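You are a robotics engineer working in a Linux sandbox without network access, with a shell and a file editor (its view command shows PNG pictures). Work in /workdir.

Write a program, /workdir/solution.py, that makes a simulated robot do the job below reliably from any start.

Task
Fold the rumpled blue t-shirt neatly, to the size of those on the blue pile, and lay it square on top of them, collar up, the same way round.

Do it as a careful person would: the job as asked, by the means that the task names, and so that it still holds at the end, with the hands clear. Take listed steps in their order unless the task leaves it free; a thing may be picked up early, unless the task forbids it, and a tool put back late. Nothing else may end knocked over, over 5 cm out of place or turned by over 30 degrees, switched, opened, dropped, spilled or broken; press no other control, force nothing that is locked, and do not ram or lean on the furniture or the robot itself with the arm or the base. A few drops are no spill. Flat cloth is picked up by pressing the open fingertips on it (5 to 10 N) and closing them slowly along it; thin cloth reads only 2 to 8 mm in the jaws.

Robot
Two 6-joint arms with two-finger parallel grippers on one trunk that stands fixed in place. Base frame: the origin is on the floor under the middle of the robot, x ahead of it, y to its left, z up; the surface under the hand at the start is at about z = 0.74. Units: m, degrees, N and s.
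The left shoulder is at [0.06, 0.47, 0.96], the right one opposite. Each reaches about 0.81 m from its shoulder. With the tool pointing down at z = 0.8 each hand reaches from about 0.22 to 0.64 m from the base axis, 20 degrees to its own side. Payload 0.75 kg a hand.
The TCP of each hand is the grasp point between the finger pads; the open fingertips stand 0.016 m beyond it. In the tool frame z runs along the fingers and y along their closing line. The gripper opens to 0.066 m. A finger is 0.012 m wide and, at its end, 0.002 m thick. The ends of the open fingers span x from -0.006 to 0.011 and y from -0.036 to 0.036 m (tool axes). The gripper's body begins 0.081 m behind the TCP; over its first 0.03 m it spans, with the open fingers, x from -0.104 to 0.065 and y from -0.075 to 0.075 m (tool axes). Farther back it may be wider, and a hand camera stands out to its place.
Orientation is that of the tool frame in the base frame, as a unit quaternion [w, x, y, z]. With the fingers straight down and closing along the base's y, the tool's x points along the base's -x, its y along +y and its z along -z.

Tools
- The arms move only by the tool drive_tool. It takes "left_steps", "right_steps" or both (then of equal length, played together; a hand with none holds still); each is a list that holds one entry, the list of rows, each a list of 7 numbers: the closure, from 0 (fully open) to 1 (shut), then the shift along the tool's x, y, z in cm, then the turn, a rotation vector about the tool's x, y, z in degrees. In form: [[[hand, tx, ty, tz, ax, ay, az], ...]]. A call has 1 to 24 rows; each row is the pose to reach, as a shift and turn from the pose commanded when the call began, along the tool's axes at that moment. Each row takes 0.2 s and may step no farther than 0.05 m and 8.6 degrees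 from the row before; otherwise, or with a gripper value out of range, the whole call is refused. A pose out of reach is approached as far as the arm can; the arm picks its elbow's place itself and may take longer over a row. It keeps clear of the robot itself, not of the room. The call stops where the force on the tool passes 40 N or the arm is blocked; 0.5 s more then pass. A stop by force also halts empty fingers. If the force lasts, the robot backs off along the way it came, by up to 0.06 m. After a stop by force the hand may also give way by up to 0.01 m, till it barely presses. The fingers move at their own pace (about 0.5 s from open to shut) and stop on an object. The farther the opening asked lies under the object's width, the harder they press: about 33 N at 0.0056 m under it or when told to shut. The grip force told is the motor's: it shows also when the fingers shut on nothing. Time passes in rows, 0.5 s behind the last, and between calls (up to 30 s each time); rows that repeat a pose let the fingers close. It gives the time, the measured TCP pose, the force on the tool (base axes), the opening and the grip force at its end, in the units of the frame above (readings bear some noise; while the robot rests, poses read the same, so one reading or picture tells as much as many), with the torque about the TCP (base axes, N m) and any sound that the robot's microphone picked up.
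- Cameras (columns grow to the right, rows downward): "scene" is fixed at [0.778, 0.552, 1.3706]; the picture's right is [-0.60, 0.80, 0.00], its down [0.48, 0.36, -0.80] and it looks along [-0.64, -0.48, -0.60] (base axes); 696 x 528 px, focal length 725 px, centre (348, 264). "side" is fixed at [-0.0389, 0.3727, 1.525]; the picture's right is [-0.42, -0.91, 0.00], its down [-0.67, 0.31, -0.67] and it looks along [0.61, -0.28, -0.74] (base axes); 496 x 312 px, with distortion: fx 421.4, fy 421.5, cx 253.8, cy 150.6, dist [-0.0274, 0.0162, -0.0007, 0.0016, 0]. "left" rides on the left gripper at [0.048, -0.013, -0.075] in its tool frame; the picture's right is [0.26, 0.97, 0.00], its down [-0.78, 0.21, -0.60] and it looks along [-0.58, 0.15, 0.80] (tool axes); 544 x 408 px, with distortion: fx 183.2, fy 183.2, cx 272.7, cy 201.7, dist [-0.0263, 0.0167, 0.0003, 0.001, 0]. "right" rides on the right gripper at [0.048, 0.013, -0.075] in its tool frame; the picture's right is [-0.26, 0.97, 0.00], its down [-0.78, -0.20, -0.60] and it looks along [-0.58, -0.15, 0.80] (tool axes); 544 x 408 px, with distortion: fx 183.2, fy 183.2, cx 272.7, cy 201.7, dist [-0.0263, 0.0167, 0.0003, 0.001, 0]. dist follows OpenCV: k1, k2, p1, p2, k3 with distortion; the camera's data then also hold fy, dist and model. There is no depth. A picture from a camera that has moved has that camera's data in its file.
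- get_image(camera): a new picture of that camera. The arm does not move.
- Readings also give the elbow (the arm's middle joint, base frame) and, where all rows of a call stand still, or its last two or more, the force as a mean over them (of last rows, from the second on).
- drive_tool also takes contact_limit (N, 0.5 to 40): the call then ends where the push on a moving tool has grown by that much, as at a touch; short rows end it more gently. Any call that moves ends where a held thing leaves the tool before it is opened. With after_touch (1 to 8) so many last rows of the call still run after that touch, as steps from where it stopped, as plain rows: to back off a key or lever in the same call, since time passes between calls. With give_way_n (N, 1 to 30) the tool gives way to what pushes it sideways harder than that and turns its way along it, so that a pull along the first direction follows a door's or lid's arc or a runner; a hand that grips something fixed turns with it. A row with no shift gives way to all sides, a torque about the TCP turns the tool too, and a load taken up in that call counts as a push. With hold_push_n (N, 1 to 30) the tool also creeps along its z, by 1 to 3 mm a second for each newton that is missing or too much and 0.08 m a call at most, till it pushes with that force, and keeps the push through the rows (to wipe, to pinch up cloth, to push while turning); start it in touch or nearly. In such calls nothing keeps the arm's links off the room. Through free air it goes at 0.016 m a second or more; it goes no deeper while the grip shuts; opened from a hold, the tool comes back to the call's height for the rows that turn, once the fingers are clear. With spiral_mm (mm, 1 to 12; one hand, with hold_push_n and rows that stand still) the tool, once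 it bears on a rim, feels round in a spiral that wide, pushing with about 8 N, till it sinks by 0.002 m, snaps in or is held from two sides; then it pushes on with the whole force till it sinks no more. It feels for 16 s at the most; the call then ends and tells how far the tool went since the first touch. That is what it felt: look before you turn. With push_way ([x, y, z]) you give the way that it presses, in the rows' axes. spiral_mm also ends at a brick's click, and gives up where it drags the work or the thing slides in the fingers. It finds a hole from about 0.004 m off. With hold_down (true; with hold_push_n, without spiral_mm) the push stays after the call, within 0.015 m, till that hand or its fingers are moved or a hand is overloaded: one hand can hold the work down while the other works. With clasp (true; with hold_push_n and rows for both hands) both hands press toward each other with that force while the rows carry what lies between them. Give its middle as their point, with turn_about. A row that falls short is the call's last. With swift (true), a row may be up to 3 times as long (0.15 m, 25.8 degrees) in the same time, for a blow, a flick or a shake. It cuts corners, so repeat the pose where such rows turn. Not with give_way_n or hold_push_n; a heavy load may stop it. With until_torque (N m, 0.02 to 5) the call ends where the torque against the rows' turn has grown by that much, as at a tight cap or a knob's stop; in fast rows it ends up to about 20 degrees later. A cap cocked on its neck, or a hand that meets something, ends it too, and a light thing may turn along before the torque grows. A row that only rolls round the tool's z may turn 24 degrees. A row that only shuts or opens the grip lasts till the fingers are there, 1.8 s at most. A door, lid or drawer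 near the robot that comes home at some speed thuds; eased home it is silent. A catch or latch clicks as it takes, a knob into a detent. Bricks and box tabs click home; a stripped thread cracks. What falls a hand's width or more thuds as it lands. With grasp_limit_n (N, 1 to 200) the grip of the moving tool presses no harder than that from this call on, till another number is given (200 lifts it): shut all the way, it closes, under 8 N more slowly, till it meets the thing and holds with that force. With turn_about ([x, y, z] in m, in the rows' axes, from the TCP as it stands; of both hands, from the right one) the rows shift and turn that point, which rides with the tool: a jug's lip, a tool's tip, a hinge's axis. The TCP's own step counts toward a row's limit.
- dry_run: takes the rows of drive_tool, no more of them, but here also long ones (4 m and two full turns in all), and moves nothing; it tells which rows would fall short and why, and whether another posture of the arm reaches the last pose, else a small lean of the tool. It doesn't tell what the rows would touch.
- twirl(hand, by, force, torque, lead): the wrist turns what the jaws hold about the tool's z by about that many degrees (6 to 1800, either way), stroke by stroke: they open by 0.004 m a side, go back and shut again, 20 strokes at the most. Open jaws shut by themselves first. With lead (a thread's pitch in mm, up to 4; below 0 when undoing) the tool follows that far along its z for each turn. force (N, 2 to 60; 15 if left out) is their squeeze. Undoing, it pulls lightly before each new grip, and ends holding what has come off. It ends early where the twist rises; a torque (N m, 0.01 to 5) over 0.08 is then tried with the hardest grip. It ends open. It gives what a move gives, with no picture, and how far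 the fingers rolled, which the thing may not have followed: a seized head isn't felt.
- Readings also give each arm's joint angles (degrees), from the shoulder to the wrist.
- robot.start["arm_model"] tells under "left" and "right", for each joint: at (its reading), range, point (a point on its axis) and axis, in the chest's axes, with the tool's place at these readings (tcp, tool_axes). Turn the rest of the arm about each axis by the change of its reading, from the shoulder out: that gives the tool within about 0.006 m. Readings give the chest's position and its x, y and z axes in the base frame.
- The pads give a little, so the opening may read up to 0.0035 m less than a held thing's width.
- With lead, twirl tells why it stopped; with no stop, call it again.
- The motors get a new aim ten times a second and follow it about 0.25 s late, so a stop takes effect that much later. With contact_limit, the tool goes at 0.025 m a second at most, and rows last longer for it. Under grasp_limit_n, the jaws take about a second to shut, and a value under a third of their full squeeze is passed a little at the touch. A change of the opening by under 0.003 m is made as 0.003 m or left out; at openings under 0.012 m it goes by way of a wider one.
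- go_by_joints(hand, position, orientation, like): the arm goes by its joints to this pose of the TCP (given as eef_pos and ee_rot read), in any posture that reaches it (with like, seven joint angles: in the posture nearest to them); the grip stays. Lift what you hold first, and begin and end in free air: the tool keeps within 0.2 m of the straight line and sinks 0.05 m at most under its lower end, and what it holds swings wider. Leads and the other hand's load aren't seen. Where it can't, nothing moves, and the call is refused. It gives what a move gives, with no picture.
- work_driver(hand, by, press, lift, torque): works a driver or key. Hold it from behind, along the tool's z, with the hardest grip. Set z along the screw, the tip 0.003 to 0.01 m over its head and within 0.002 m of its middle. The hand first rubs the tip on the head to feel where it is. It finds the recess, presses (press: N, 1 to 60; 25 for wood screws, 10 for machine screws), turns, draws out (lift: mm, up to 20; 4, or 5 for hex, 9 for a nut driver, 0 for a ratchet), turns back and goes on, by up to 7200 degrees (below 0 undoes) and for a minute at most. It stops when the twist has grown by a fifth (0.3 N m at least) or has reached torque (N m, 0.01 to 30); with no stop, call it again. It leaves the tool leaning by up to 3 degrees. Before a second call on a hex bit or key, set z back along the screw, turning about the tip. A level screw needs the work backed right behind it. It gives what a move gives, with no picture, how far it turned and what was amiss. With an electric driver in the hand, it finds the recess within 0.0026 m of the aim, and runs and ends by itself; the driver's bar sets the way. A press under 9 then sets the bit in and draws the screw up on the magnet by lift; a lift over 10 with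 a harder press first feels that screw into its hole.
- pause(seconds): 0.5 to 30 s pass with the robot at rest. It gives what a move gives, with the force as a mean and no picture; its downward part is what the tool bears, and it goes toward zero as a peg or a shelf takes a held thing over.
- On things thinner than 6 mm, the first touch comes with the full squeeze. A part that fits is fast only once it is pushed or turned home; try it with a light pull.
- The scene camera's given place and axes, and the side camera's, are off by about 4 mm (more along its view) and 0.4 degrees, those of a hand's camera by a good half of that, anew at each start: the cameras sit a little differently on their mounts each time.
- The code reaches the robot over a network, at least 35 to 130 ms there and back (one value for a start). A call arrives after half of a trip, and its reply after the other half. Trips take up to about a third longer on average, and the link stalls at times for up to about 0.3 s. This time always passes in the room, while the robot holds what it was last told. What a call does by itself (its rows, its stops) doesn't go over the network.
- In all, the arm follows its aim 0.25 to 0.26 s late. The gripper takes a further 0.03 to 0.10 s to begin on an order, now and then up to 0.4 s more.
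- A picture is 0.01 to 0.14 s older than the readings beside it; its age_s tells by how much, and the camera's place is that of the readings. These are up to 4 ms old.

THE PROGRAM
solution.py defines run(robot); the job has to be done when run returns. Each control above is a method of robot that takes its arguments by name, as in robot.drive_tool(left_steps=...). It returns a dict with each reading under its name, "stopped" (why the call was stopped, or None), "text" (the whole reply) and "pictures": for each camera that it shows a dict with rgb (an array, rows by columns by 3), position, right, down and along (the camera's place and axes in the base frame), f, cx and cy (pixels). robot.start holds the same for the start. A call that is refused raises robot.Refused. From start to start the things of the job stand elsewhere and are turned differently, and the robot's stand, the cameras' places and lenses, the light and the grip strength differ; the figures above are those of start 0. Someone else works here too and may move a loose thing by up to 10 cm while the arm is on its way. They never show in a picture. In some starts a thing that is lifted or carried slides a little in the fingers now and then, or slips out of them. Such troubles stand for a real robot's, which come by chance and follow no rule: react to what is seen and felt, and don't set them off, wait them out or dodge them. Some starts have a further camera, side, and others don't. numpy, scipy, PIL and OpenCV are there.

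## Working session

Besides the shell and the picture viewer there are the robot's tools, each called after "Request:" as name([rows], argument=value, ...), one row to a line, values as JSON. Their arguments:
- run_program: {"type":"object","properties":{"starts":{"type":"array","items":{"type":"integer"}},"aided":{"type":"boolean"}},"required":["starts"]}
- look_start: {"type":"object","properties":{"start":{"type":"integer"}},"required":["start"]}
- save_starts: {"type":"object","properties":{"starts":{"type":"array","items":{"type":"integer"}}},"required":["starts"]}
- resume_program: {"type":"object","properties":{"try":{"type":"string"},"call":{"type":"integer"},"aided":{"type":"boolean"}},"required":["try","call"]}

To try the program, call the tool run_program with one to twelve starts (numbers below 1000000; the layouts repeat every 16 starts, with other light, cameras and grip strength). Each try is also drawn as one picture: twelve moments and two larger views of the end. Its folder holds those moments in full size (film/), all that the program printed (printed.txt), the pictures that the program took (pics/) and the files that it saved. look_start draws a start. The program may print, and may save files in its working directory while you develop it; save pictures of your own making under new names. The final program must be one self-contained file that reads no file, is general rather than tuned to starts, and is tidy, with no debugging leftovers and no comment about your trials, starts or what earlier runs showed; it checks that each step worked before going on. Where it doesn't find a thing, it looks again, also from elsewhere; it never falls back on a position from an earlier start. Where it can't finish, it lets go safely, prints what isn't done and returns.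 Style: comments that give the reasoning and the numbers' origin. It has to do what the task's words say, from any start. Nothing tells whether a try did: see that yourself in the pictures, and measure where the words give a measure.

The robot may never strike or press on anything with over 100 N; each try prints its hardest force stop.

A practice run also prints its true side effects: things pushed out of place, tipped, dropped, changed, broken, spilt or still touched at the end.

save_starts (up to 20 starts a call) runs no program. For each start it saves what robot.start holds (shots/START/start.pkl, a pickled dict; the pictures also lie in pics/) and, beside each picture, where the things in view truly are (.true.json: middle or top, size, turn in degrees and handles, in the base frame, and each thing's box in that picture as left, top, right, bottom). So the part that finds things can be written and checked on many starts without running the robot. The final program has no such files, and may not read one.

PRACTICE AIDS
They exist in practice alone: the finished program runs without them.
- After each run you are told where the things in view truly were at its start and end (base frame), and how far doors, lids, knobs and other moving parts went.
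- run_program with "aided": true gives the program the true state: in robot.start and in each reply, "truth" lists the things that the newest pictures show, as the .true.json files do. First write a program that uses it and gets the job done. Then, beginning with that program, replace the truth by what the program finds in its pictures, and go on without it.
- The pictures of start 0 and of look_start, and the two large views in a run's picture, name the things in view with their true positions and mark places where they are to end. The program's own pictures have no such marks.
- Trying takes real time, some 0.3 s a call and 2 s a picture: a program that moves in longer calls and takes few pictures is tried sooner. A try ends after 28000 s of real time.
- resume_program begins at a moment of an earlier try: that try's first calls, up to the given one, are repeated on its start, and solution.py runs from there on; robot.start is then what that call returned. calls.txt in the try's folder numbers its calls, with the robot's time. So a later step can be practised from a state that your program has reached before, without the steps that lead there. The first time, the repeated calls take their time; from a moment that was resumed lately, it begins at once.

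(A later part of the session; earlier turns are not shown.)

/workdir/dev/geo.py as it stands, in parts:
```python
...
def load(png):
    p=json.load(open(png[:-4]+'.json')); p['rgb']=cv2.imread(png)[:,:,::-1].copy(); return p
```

View /workdir/dev/v.png

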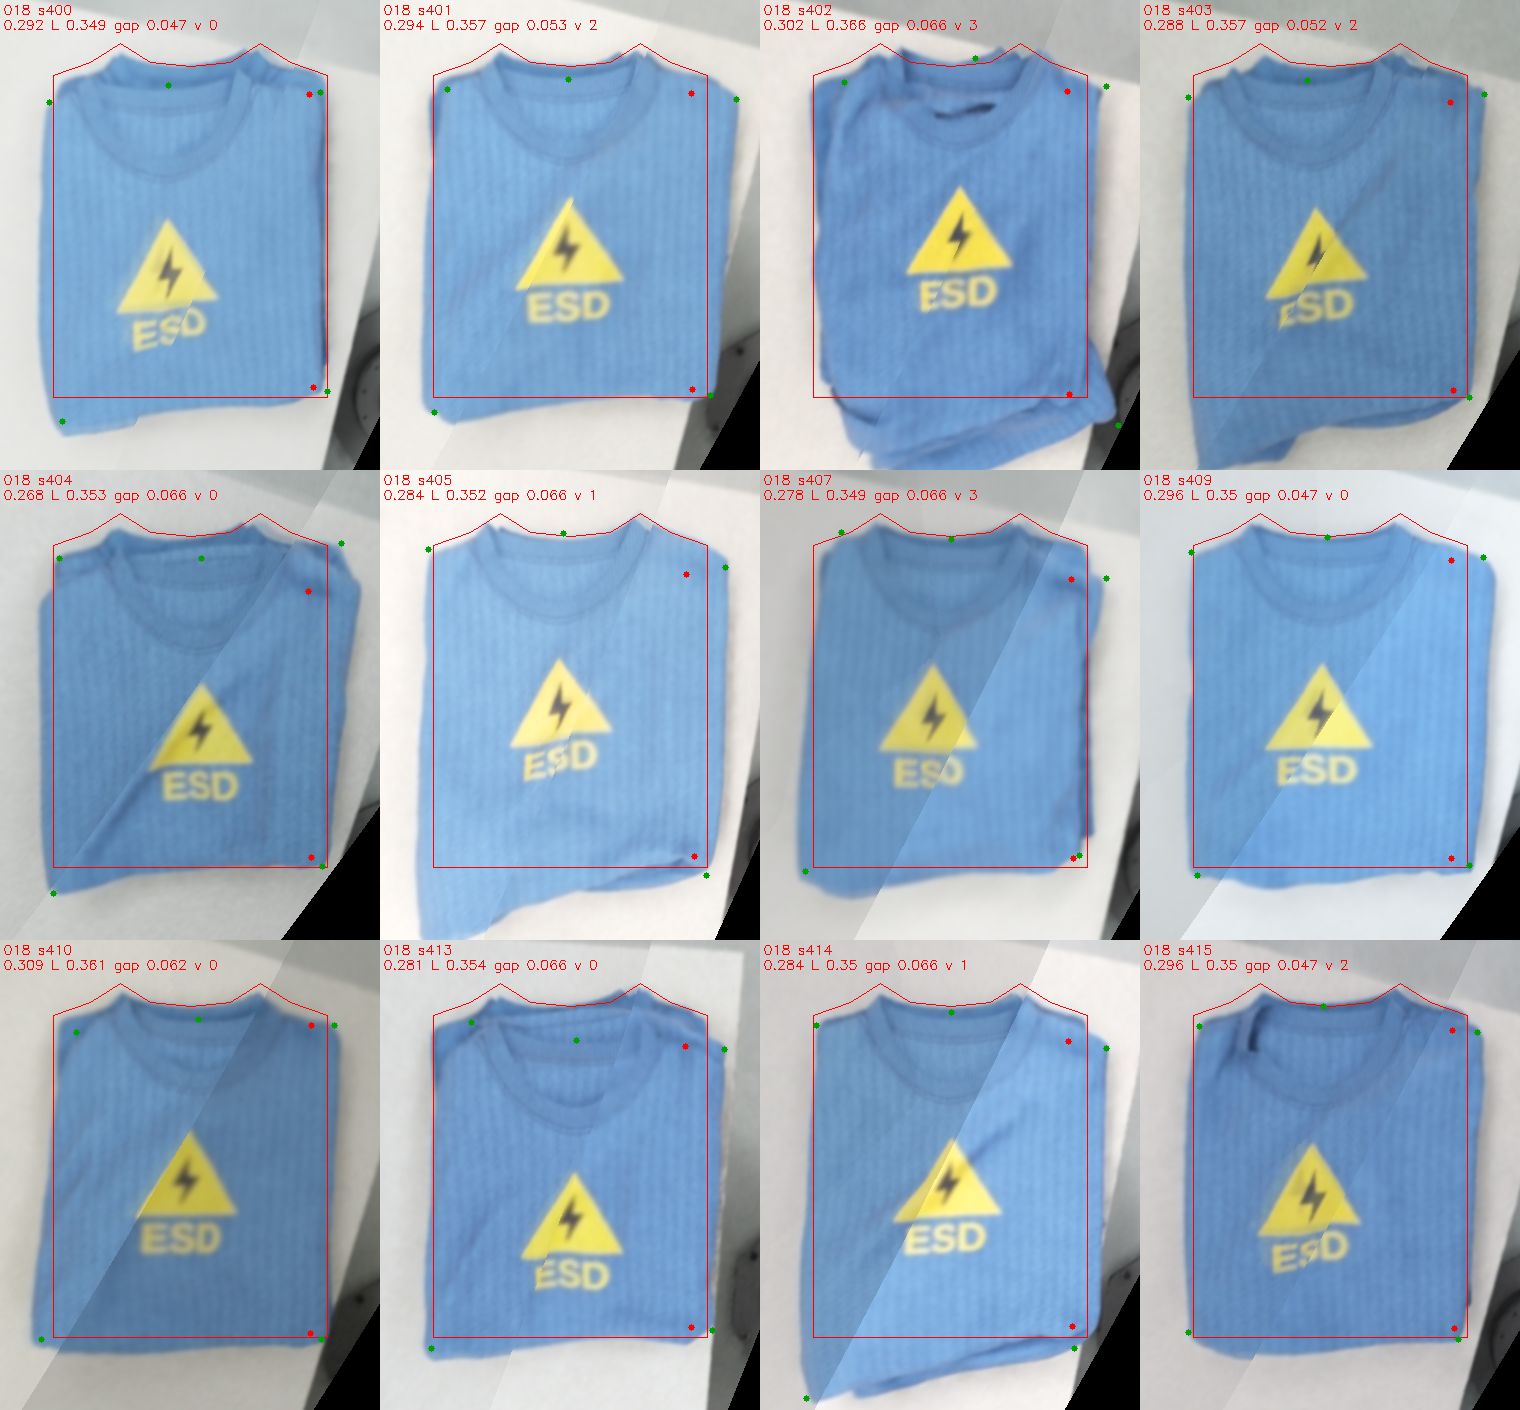

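View /workdir/dev/v2.png

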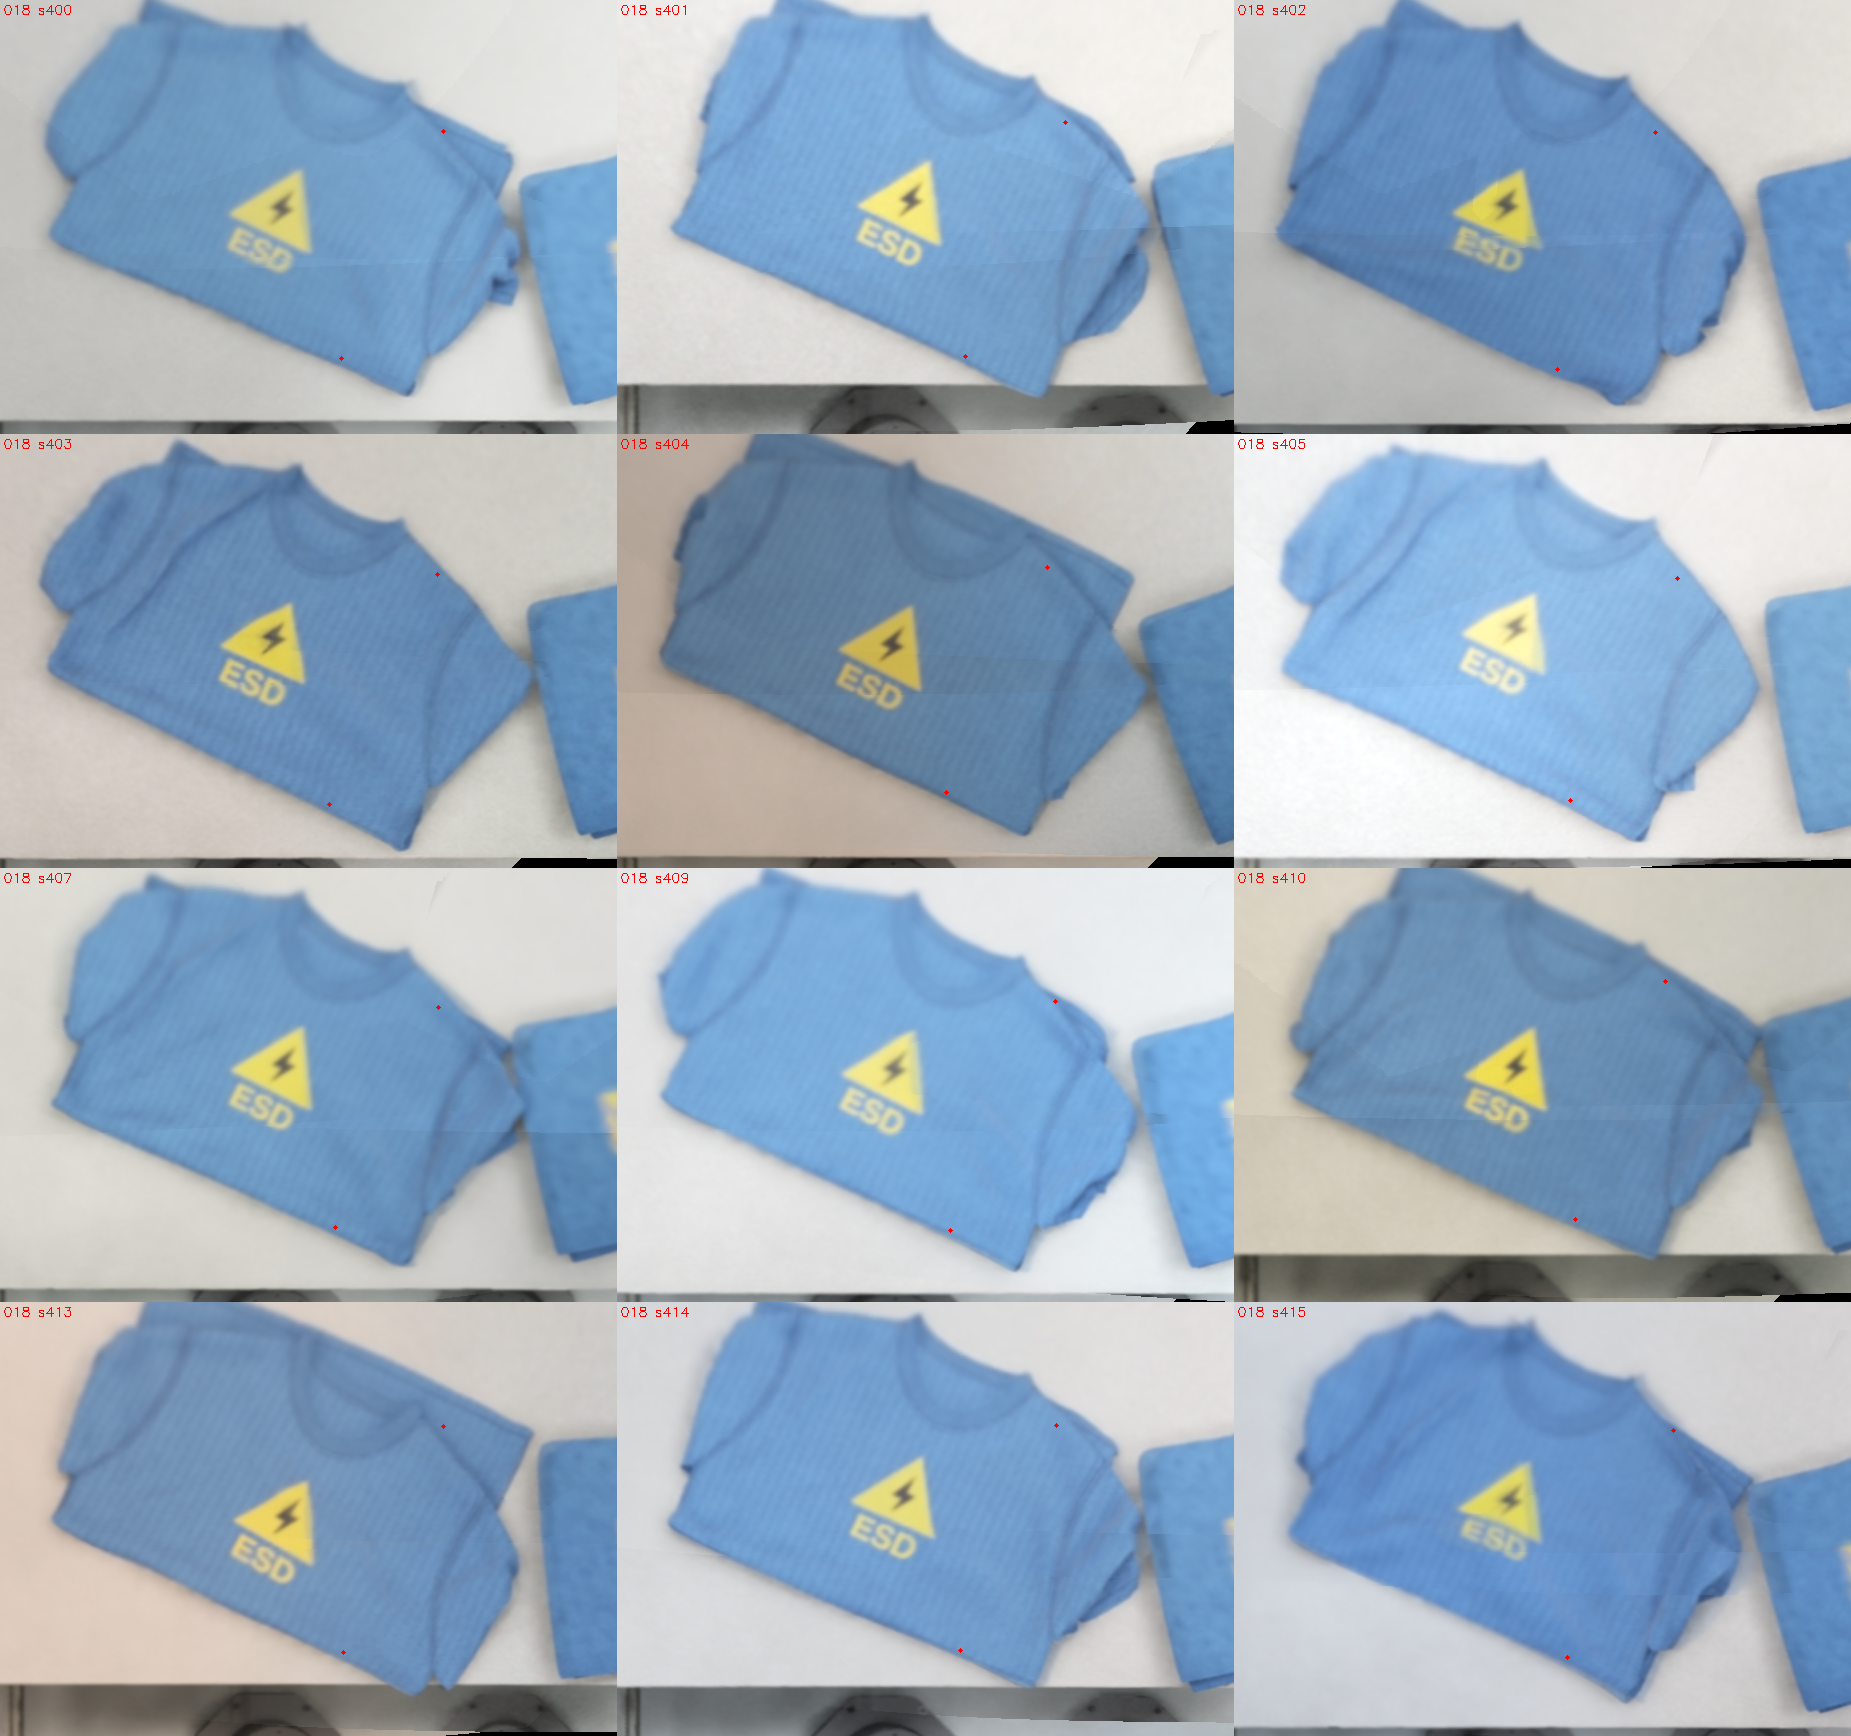

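```bash
cd /workdir; python - <<'E'
import pickle
lg=pickle.load(open('runs/018_start405/log.pkl','rb'))
print([x for x in lg[120][2]['truth'] if x['name']=='blue t-shirt'] or [x for e in lg[100:] for x in e[2].get('truth',[]) if x['name']=='blue t-shirt'][:1])
E
for s in 400 401 402 403 404 405 407 409 410 413 414 415; do echo "== $s"; grep -E "^(pack foot.*True|foot |SETB|REFUS|stack|   !!)" runs/018_start$s/dbg.txt | sed -E 's/^pack foot (\[[^]]*\] [^ ]+) [^ ]+ front (\[[^]]*\] [^ ]+) ([^ ]{4})[^ ]* collar (\[[^]]*\] [^ ]+) ([^ ]{4})[^ ]* /F \1 P \2 \3 C \4 \5 /' | cut -c1-200; done
```

```text
[{'name': 'blue t-shirt', 'centre': [0.503, 0.178, 0.748], 'corners': [[0.462, 0.459, 0.759], [0.262, 0.029, 0.754], [0.446, -0.107, 0.741], [0.741, 0.331, 0.742]], 'top_z': 0.772, 'own_corners': [[0.735, 0.319, 0.745], [0.506, -0.067, 0.742], [0.42, -0.05, 0.741], [0.651, 0.379, 0.741]], 'lies_open': 0.5, 'neck': [0.667, 0.09, 0.742]}]
== 400
foot {'left': 0.008, 'right': 0.008} {'left': array([0.298, 0.454]), 'right': array([0.328, 0.035])}
F [0.367 0.241] -23.5 P [0.675 0.096] -26.0 0.63 C [0.686 0.093] -26.5 0.81 axis -24.808 True [0.357, 0.357, 0.352, 0.349, 0.348] print [-0.212  0.003]
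stack [-0.036  0.024] 0.0 0.5309368 overhang 0.037
stack [-0.018  0.005] 6.0 0.7365581 overhang 0.025
== 401
foot {'left': 0.008, 'right': 0.008} {'left': array([0.328, 0.415]), 'right': array([ 0.338, -0.005])}
F [0.372 0.23 ] -24.5 P [0.687 0.083] -26.0 0.70 C [0.697 0.086] -27.5 0.81 axis -23.904 True [0.356, 0.355, 0.355, 0.357, 0.362] print [-0.211 -0.   ]
stack [-0.01   0.005] 3.0 0.7704564 overhang 0.029
stack [ 0.    -0.007] 2.0 0.81532615 overhang 0.021
== 402
foot {'left': 0.008, 'right': 0.008} {'left': array([0.31, 0.47]), 'right': array([0.312, 0.05 ])}
F [0.359 0.259] -25.5 P [0.685 0.123] -21.5 0.70 C [0.69  0.114] -25.5 0.88 axis -23.602 True [0.352, 0.356, 0.364, 0.366, 0.368] print [-0.211 -0.001]
stack [ 0.002 -0.009] 1.5 0.7312158 overhang 0.081
stack [-0.005 -0.002] 5.0 0.68763995 overhang 0.065
== 403
foot {'left': 0.008, 'right': 0.008} {'left': array([0.31 , 0.468]), 'right': array([0.312, 0.048])}
F [0.357 0.252] -26.5 P [0.683 0.114] -24.0 0.75 C [0.679 0.097] -27.0 0.87 axis -25.855 True [0.354, 0.355, 0.358, 0.357, 0.359] print [-0.208  0.011]
stack [-0.023  0.012] 1.5 0.60362786 overhang 0.073
stack [-0.016  0.003] 1.5 0.5450703 overhang 0.043
== 404
SETBACK stopped in row 12 (right hand): the force on the tool passed its limit at 40 N (the readings are from after the stop); the commanded pose is now the measured one
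foot {'left': 0.008, 'right': 0.008} {'left': array([0.308, 0.465]), 'right': array([0.302, 0.045])}
F [0.36  0.258] -25.0 P [0.693 0.135] -20.5 0.77 C [0.693 0.131] -23.0 0.89 axis -20.798 True [0.34, 0.348, 0.357, 0.368, 0.373] print [-0.205  0.004]
foot {'left': 0.008, 'right': 0.04133915447418512} {'left': array([0.458, 0.445]), 'right': array([0.309, 0.052])}
stack [-0.03  -0.012] 0.0 0.58817786 overhang 0.032
stack [-0.016 -0.03 ] -0.5 0.5728235 overhang 0.029
== 405
foot {'left': 0.008, 'right': 0.008} {'left': array([0.292, 0.461]), 'right': array([0.31 , 0.041])}
F [0.363 0.244] -25.5 P [0.687 0.08 ] -29.0 0.48 C [0.68  0.083] -28.0 0.86 axis -26.865 True [0.364, 0.359, 0.355, 0.352, 0.353] print [-0.198  0.016]
stack [-0.007  0.008] 4.5 0.5734486 overhang 0.08
SETBACK the pile is not to be seen
SETBACK the pile is not to be seen
stack [0.023 0.009] 2.5 0.1949907 overhang 0.045
== 407
foot {'left': 0.008, 'right': 0.008} {'left': array([0.296, 0.461]), 'right': array([0.324, 0.042])}
F [0.368 0.247] -24.0 P [0.688 0.091] -27.0 0.68 C [0.685 0.09 ] -27.0 0.86 axis -26.266 True [0.361, 0.36, 0.353, 0.349, 0.349] print [-0.2    0.005]
stack [-0.011  0.021] -4.5 0.54984313 overhang 0.029
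stack [0.007 0.007] 4.0 0.64777607 overhang 0.021
== 409
F [0.298 0.234] 2.5 P [0.62  0.254] 0.0 0.47 C [0.612 0.255] 3.5 0.60 axis 3.759 True [0.313, 0.313, 0.299, 0.319, 0.32] print [-0.203  0.017]
   !! slack pinch right [0.58  0.119 0.83 ] -13.9
   !! slack pinch right [0.58  0.119 0.83 ] -13.9
SETBACK the right hand does not reach its place
F [0.299 0.234] 2.5 P [0.62  0.253] -0.5 0.46 C [0.612 0.254] 3.5 0.60 axis 3.611 True [0.314, 0.314, 0.299, 0.318, 0.318] print [-0.204  0.017]
   !! slack pinch right [0.58  0.118 0.83 ] -13.6
   !! slack pinch right [0.58  0.118 0.83 ] -13.6
SETBACK the right hand does not reach its place
foot {'left': 0.008, 'right': 0.008} {'left': array([0.294, 0.444]), 'right': array([0.316, 0.025])}
F [0.366 0.248] -25.0 P [0.684 0.098] -27.0 0.66 C [0.684 0.098] -29.0 0.87 axis -25.314 True [0.353, 0.351, 0.351, 0.35, 0.354] print [-0.202  0.006]
stack [-0.006  0.011] -1.5 0.6120669 overhang 0.027
stack [ 0.006 -0.001] -2.0 0.5926537 overhang 0.023
== 410
foot {'left': 0.008, 'right': 0.008} {'left': array([0.344, 0.433]), 'right': array([0.342, 0.013])}
F [0.377 0.239] -24.5 P [0.691 0.107] -22.5 0.73 C [0.708 0.108] -25.5 0.62 axis -21.69 True [0.345, 0.348, 0.357, 0.361, 0.365] print [-0.217 -0.002]
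stack [-0.002  0.005] -1.5 0.7704641 overhang 0.021
stack [0.006 0.017] -1.5 0.76122236 overhang 0.034
== 413
F [0.347 0.205] 2.0 P [0.664 0.212] -2.5 0.47 C [0.657 0.225] 4.5 0.60 axis 3.786 True [0.298, 0.307, 0.313, 0.309, 0.318] print [-0.209  0.011]
F [0.347 0.205] 2.0 P [0.665 0.215] -1.5 0.46 C [0.656 0.226] 4.5 0.61 axis 3.882 True [0.297, 0.306, 0.312, 0.308, 0.317] print [-0.207  0.011]
   !! slack pinch right [0.62  0.086 0.831] -10.8
   !! slack pinch right [0.62  0.086 0.831] -10.8
SETBACK the right hand does not reach its place
F [0.347 0.205] 2.0 P [0.664 0.213] -2.0 0.46 C [0.656 0.226] 4.5 0.60 axis 3.897 True [0.296, 0.307, 0.311, 0.308, 0.317] print [-0.206  0.011]
   !! slack pinch right [0.62  0.086 0.831] -10.8
   !! slack pinch right [0.62  0.086 0.831] -10.8
   !! slack pinch right [0.613 0.079 0.779] -13.0
   !! slack pinch right [0.613 0.079 0.779] -13.0
SETBACK the right hand does not reach its place
   !! slack release right [0.599 0.065 0.82 ] -0.2
F [0.347 0.205] 2.0 P [0.664 0.212] -2.5 0.46 C [0.657 0.225] 4.5 0.61 axis 3.78 True [0.298, 0.307, 0.314, 0.307, 0.318] print [-0.209  0.011]
   !! slack pinch right [0.621 0.085 0.831] -10.8
   !! slack pinch right [0.621 0.085 0.831] -10.8
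   !! slack pinch right [0.614 0.078 0.779] -12.9
   !! slack pinch right [0.614 0.078 0.779] -12.9
SETBACK the right hand does not reach its place
   !! slack release right [0.604 0.063 0.827] -0.2
F [0.347 0.205] 2.0 P [0.664 0.212] -2.0 0.46 C [0.655 0.226] 4.5 0.60 axis 3.897 True [0.296, 0.307, 0.311, 0.308, 0.317] print [-0.206  0.011]
   !! slack pinch right [0.62  0.086 0.831] -10.8
   !! slack pinch right [0.62  0.086 0.831] -10.8
   !! slack pinch right [0.613 0.079 0.779] -13.0
   !! slack pinch right [0.613 0.079 0.779] -13.0
SETBACK the right hand does not reach its place
   !! slack release right [0.601 0.066 0.82 ] 0.0
F [0.347 0.205] 2.0 P [0.664 0.211] -2.5 0.46 C [0.655 0.23 ] 4.5 0.60 axis 4.653 True [0.293, 0.305, 0.31, 0.31, 0.32] print [-0.206  0.01 ]
foot {'left': 0.008, 'right': 0.03409620280598429} {'left': array([0.353, 0.416]), 'right': array([ 0.387, -0.002])}
foot {'left': 0.008, 'right': 0.008} {'left': array([0.486, 0.412]), 'right': array([0.3  , 0.035])}
stack [-0.042 -0.001] 1.0 0.63581985 overhang 0.021
stack [-0.036 -0.016] 1.5 0.6394505 overhang 0.021
== 414
SETBACK stopped in row 12 (right hand): the force on the tool passed its limit at 40 N (the readings are from after the stop); the commanded pose is now the measured one
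foot {'left': 0.008, 'right': 0.008} {'left': array([0.332, 0.415]), 'right': array([ 0.35 , -0.005])}
F [0.379 0.238] -23.5 P [0.698 0.097] -24.0 0.61 C [0.701 0.091] -26.0 0.83 axis -24.513 True [0.356, 0.357, 0.356, 0.35, 0.351] print [-0.207  0.003]
stack [-0.003  0.006] 4.5 0.57732755 overhang 0.06
stack [-0.01  -0.003] -3.0 0.5538002 overhang 0.046
== 415
foot {'left': 0.008, 'right': 0.008} {'left': array([0.3  , 0.452]), 'right': array([0.314, 0.032])}
F [0.373 0.248] -24.5 P [0.689 0.109] -24.0 0.55 C [0.692 0.096] -26.5 0.78 axis -25.505 True [0.36, 0.358, 0.353, 0.35, 0.361] print [-0.206  0.007]
stack [-0.02   0.019] -1.0 0.5389699 overhang 0.018
stack [-0.002  0.002] 0.5 0.7556992 overhang 0.02
```

```bash
cd /workdir && wc -l src/*.py && cat src/a_head.py src/b_arms.py
```

```text
   95 src/a_head.py
  196 src/b_arms.py
  276 src/c_see.py
  119 src/d_pile.py
  319 src/e_job.py
   59 src/z_debug.py
 1064 total
"""Folds the rumpled blue t-shirt and lays it on the blue pile.

Cloth is shaped here by hanging it from two grips and laying it down, as its own weight smooths it:

1. Lifted by a hem corner and a sleeve, the shirt is drawn out flat, which lays the other shoulder open.
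2. Hung by both shoulders, it is laid down hem first and doubled back: it is folded in half, front up.
3. The pile is pushed round, since the left hand does not reach it where it stands.
4. Hung by the fold (its "foot"), the shirt drops its collar open and gets the pile's length.
5. Hung by the line of its right-hand fold, it is laid on the pile with both sides doubled under.
6. The pile is pushed back to its place.

Before each step the hand cameras look at the table, and what they show decides which step is due.
Units are metres and degrees. "Tip" is the point between the fingertips.
"""
from collections import namedtuple
from contextlib import suppress
from itertools import product

import cv2
import numpy as np
from scipy import ndimage
from scipy.optimize import least_squares
from scipy.spatial.transform import Rotation
from scipy.stats import theilslopes

# The robot and the table, from the task's figures.
TABLE_Z = 0.74
SIDE = {'left': 1, 'right': -1}
SHOULDER = {hand: np.array([0.06, 0.47 * side, 0.96]) for hand, side in SIDE.items()}
TIP = 0.016                 # from the TCP to the fingertips
FULL_GAP = 0.066
UPPER_ARM, FOREARM, HAND = 0.306, 0.300, 0.216      # from the arm model; HAND ends at the tips
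STRETCH = 0.80              # the three in line, less what keeps the elbow off its stop
ELBOW, STRAIGHT = 3, 13     # the elbow's place among the joints, and its reading when about straight
NEAREST_X = 0.275           # nearer than this, a hand on the table meets the robot's platform

# The flat shirt as measured from above: (up, left) from the middle between the two tips of its collar.
SHIRT_LENGTH, SHIRT_WIDTH = 0.672, 0.494
NECKLINE = np.array([(-0.023, 0.0), (-0.019, 0.04), (0.0, 0.07), (-0.019, 0.10), (-0.054, 0.20), (-0.125, 0.38)])
PRINT = np.array([(-0.141, 0.0), (-0.23, 0.0565), (-0.23, -0.0565), (-0.141, 0.0)])    # the yellow triangle
FOOT_GRIP = 0.21            # the fold is held so far to each side, 0.04 m inside the shirt's edges
CLOTH_Z = TABLE_Z + 0.005
PILE_HALF, PILE_TOP = np.array([0.177, 0.137]), 0.78      # half the pile's length and width

# The grid of all views from above; it covers the table with a margin.
CELL = 0.002
GRID_ORIGIN = np.array([0.10, -0.64])
GRID = GRID_ORIGIN + CELL * np.moveaxis(np.indices((450, 720)), 0, -1)


class Setback(Exception):
    """A step has not worked; a fresh look may show how to go on."""


# ---------------------------------------------------------------------------------------------- geometry

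def unit(angle):
    return np.stack([np.cos(np.radians(angle)), np.sin(np.radians(angle))], -1)


def heading(vector):
    return float(np.degrees(np.arctan2(vector[1], vector[0])))


def spin(vectors, angle):
    vectors, (cos, sin) = np.asarray(vectors, float), np.moveaxis(unit(angle), -1, 0)
    return np.stack([cos * vectors[..., 0] - sin * vectors[..., 1], sin * vectors[..., 0] + cos * vectors[..., 1]], -1)


def turn(rotation_vector):
    return Rotation.from_rotvec(np.radians(rotation_vector)).as_matrix()


def rotation_vector(matrix):
    return np.degrees(Rotation.from_matrix(matrix).as_rotvec())


def raised(points, z):
    points = np.asarray(points, float)
    return np.concatenate([points, np.full(points.shape[:-1] + (1,), z)], -1)


class Frame:
    """A place and a heading on the table. For a shirt, `up` points to the collar and `left` to the left of that."""

    def __init__(self, origin, angle):
        self.origin, self.angle = np.array(origin, float), float(angle)

    def at(self, up, left):
        return self.origin + spin(np.stack(np.broadcast_arrays(up, left), -1), self.angle)

    def own(self, points):
        return spin(points - self.origin, -self.angle)


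# -------------------------------------------------------------------------------------------------- arms

# A waypoint; a part left out stays as it is. `rows` is the least number of 0.2 s rows taken to get there.
Way = namedtuple('Way', 'tip axes gap rows', defaults=(None, None, None, 1))


def both(stages):
    """Each hand's waypoints, from stages that hold one for each hand."""
    stages = list(stages)
    return {hand: [stage[hand] for stage in stages] for hand in SIDE}


def tool(yaw, lean=0, toward=None):
    """Tool axes: fingers down and closing across `yaw`, then leaned to point `toward` a heading."""
    x, y = unit(yaw if toward is None else toward)
    return turn([lean * y, -lean * x, 0]) @ turn([0, 0, yaw]) @ np.diag([-1.0, 1.0, -1.0])


def bearing(hand, point):
    return heading(np.asarray(point)[:2] - SHOULDER[hand][:2])


def slack(hand, tip, pointing):
    """The room left to the arm's limits for each way of pointing: degrees of a joint, or 2 mm steps of stretch."""
    wrist = tip - HAND * pointing - SHOULDER[hand]
    out, far = np.linalg.norm(wrist[:, :2], axis=1), np.linalg.norm(wrist, axis=1)
    bend = np.arccos(np.clip((UPPER_ARM ** 2 + far ** 2 - FOREARM ** 2) / (2 * UPPER_ARM * far), -1, 1))
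    upper = np.arctan2(out, wrist[:, 2]) - bend
    elbow = UPPER_ARM * np.c_[wrist[:, :2] * (np.sin(upper) / out)[:, None], np.cos(upper)]
    pitch = np.arccos(np.clip(np.sum((wrist - elbow) * pointing, 1) / FOREARM, -1, 1))
    # The upper arm stops 81 degrees from the vertical, the wrist 126 degrees from the forearm's line.
    return np.minimum.reduce([(0.6 - far) * 500, 81.3 - np.degrees(upper), 126 - np.degrees(pitch)])


def reaching(hand, tip, axes, toward=None, room=5):
    """The axes leaned outward (or `toward` a heading) no more than the arm needs to get there."""
    x, y = unit(bearing(hand, tip) if toward is None else toward)
    leaned = turn(np.arange(110)[:, None] * [y, -x, 0]) @ axes
    return leaned[np.argmax(np.minimum(slack(hand, np.asarray(tip), leaned[:, :, 2]), room))]


def pinching(hand, spot, yaw, lean):
    """Tool axes for a pinch, leaned only about the closing line, so that both fingertips meet the table.

    Where that lean does not reach the spot, the hand is first turned toward the arm's own line.
    """
    tip, aside = raised(spot, TABLE_Z - 0.015), (bearing(hand, spot) - yaw + 90) % 180 - 90
    for turned in yaw + aside * np.linspace(0, 1, 16):
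        toward = turned if unit(bearing(hand, spot) - turned)[0] > 0 else turned + 180
        axes = reaching(hand, tip, tool(turned, lean, toward), toward, room=3)
        if slack(hand, tip, axes[None, :, 2])[0] >= (3 if axes[2, 2] < -0.85 else np.inf):
            break
    return axes


class Arms:
    """Drives the hands by tip poses in the base frame and watches that they keep what they hold."""

    def __init__(self, robot):
        self.robot, self.reading = robot, robot.start
        self.aim = {hand: self.pose(hand) for hand in SIDE}
        self.gap = {hand: min(self.width(hand), FULL_GAP) for hand in SIDE}
        self.holding = set()
        self.adrift = set()     # hands whose commanded pose is known only roughly, after a stop or a press

    def pose(self, hand):
        axes = Rotation.from_quat(np.roll(self.reading[hand + '_ee_rot'], -1)).as_matrix()
        return np.array(self.reading[hand + '_eef_pos']) + TIP * axes[:, 2], axes

    def tip(self, hand):
        return self.pose(hand)[0]

    def width(self, hand):
        return self.reading[hand + '_gripper_width']

    def joints(self, hand):
        return list(self.reading[hand + '_joint angles'])

    def lag(self, hand):
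        """How far the soft joints have left the tip from its aim."""
        return np.clip(self.tip(hand) - self.aim[hand][0], -0.04, 0.04)

    def empty(self, hand):
        return self.width(hand) < 0.0003    # even a single squeezed layer of cloth reads more

    def clear(self, hand):
        """A waypoint that takes the hand up, clear of what lies on the table."""
        return Way(np.maximum(self.aim[hand][0], [-1, -1, TABLE_Z + 0.14]))

    def drive(self, paths, **options):
        """One call with rows of (tip, axes, gap) for each hand. Tells whether all rows were run."""
        steps = {}
        for hand, path in paths.items():
            start, start_axes = self.aim[hand]
            steps[hand + '_steps'] = [[
                np.r_[np.clip(1 - gap / FULL_GAP, 0, 1),
                      100 * start_axes.T @ (tip - start - TIP * (axes - start_axes)[:, 2]),
                      rotation_vector(start_axes.T @ axes)].tolist() for tip, axes, gap in path]]
        try:
            self.reading = self.robot.drive_tool(**steps, **options)
        except self.robot.Refused as refusal:
            raise Setback(str(refusal)) from None
        stopped = self.reading['stopped'] or ''
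        whole = not stopped and 'out of reach' not in self.reading['text']
        for hand, path in paths.items():
            self.aim[hand] = path[-1][:2] if whole else self.pose(hand)
            self.gap[hand] = path[-1][2]
            if options or not whole or self.joints(hand)[ELBOW] < STRAIGHT:
                self.adrift.add(hand)
        lost = {hand for hand in self.holding if self.empty(hand)}
        if lost:
            self.holding -= lost
            raise Setback('the shirt has left the %s hand' % ' and the '.join(sorted(lost)))
        if stopped and not options and 'left the tool' not in stopped:     # that is also told of cloth shifting in the jaws
            raise Setback(stopped)
        return whole

    def rows(self, ways, step, offset, lean):
        """Straight rows through the waypoints, within the limits of 0.05 m and 8.6 degrees a row."""
        paths = {hand: [(*self.aim[hand], self.gap[hand])] for hand in ways}
        for stage in zip(*ways.values()):
            ends, count = {}, 1
            for hand, way in zip(ways, stage):
                tip, axes, gap = paths[hand][-1]
                goal = tip if way.tip is None else np.array(way.tip) - offset * self.lag(hand)
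                arm = goal - SHOULDER[hand]
                goal = SHOULDER[hand] + arm * min(1, STRETCH / np.linalg.norm(arm))
                goal_axes = axes if way.axes is None else way.axes
                if lean and way.tip is not None:
                    goal_axes = reaching(hand, goal, goal_axes)
                swing = rotation_vector(axes.T @ goal_axes)
                ends[hand] = goal - tip, swing, 0 if way.gap is None else way.gap - gap
                count = max(count, way.rows, np.linalg.norm(goal - tip) / step, np.linalg.norm(swing) / 8)
            for hand, (shift, swing, opening) in ends.items():
                tip, axes, gap = paths[hand][-1]
                paths[hand] += [(tip + share * shift, axes @ turn(share * swing), gap + share * opening)
                                for share in np.linspace(0, 1, int(np.ceil(count)) + 1)[1:]]
        return {hand: path[1:] for hand, path in paths.items()}

    def move(self, ways, step=0.045, offset=False, lean=True):
        """Runs the hands together through their waypoints; with `offset` they aim off by their present lag."""
        for hand in self.adrift & set(ways):
            if self.tip(hand)[2] > TABLE_Z + 0.02:
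                self.anchor(hand)
        paths = self.rows(ways, step, offset, lean)
        for first in range(0, max(map(len, paths.values()), default=0), 24):
            part = {hand: path[first:first + 24] for hand, path in paths.items()}
            if self.drive(part):
                continue
            rest = self.rows({hand: [Way(*path[-1])] for hand, path in part.items()}, step, False, False)
            self.drive({hand: path[:24] for hand, path in rest.items()})
            for hand, path in part.items():
                if np.linalg.norm(self.aim[hand][0] - path[-1][0]) > 0.03:
                    raise Setback('the %s hand does not reach its place' % hand)
                if first + 24 < len(paths[hand]):
                    self.aim[hand] = path[-1][:2]

    def follow(self, ways, step=0.025):
        """Like move, but truer: joint friction keeps its sign along a path, so each leg makes up for the last one's lag."""
        for stage in zip(*ways.values()):
            self.move({hand: [way] for hand, way in zip(ways, stage)}, step, offset=True)

    def anchor(self, hand):
        """Makes the commanded pose known again: rows are relative to it, while this call is absolute.

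        It also bends an elbow back that has passed through straight, from where rows would not get on.
        """
        (tip, axes), like = self.aim[hand], self.joints(hand)
        if like[ELBOW] < STRAIGHT:
            like[ELBOW], tip = 45, tip + 0.02 * (SHOULDER[hand] - tip)
        with suppress(self.robot.Refused):
            self.reading = self.robot.go_by_joints(hand=hand, position=(tip - TIP * axes[:, 2]).tolist(), like=like,
                                                   orientation=np.roll(Rotation.from_matrix(axes).as_quat(), 1).tolist())
            self.aim[hand] = tip, axes
            self.adrift.discard(hand)

    def close_on_table(self, hands, rows):
        """Presses the open fingertips down with 6 N (the task advises 5 to 10) and shuts them over so many rows."""
        down = np.mean([-self.aim[hand][1][2] for hand in hands], 0)
        paths = self.rows({hand: [Way(rows=5), Way(gap=0, rows=rows)] for hand in hands}, 1, False, False)
        if self.drive(paths, hold_push_n=6, push_way=(down / np.linalg.norm(down)).tolist()):
            for hand in hands:      # the press has taken the aim some 14 mm under the table
                tip, axes = self.aim[hand]
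                self.aim[hand] = np.r_[tip[:2], self.tip(hand)[2] - 0.014], axes
        else:                       # the call was stopped midway: an aim under the table keeps up the press
            self.gap.update({hand: max(self.width(hand) - 0.01, 0) for hand in hands})
            self.move({hand: [Way(np.r_[self.aim[hand][0][:2], min(self.tip(hand)[2], CLOTH_Z) - 0.006], gap=0, rows=3)]
                       for hand in hands}, lean=False)

    def release(self, away):
        """Opens the hands just enough to free the cloth, then takes each up and by its (x, y) away."""
        self.holding -= set(away)
        self.move({hand: [Way(gap=0.03), Way(self.aim[hand][0] + [*shift, 0.025], rows=2),
                          Way(self.aim[hand][0] + [*shift, 0.115])] for hand, shift in away.items()})
```

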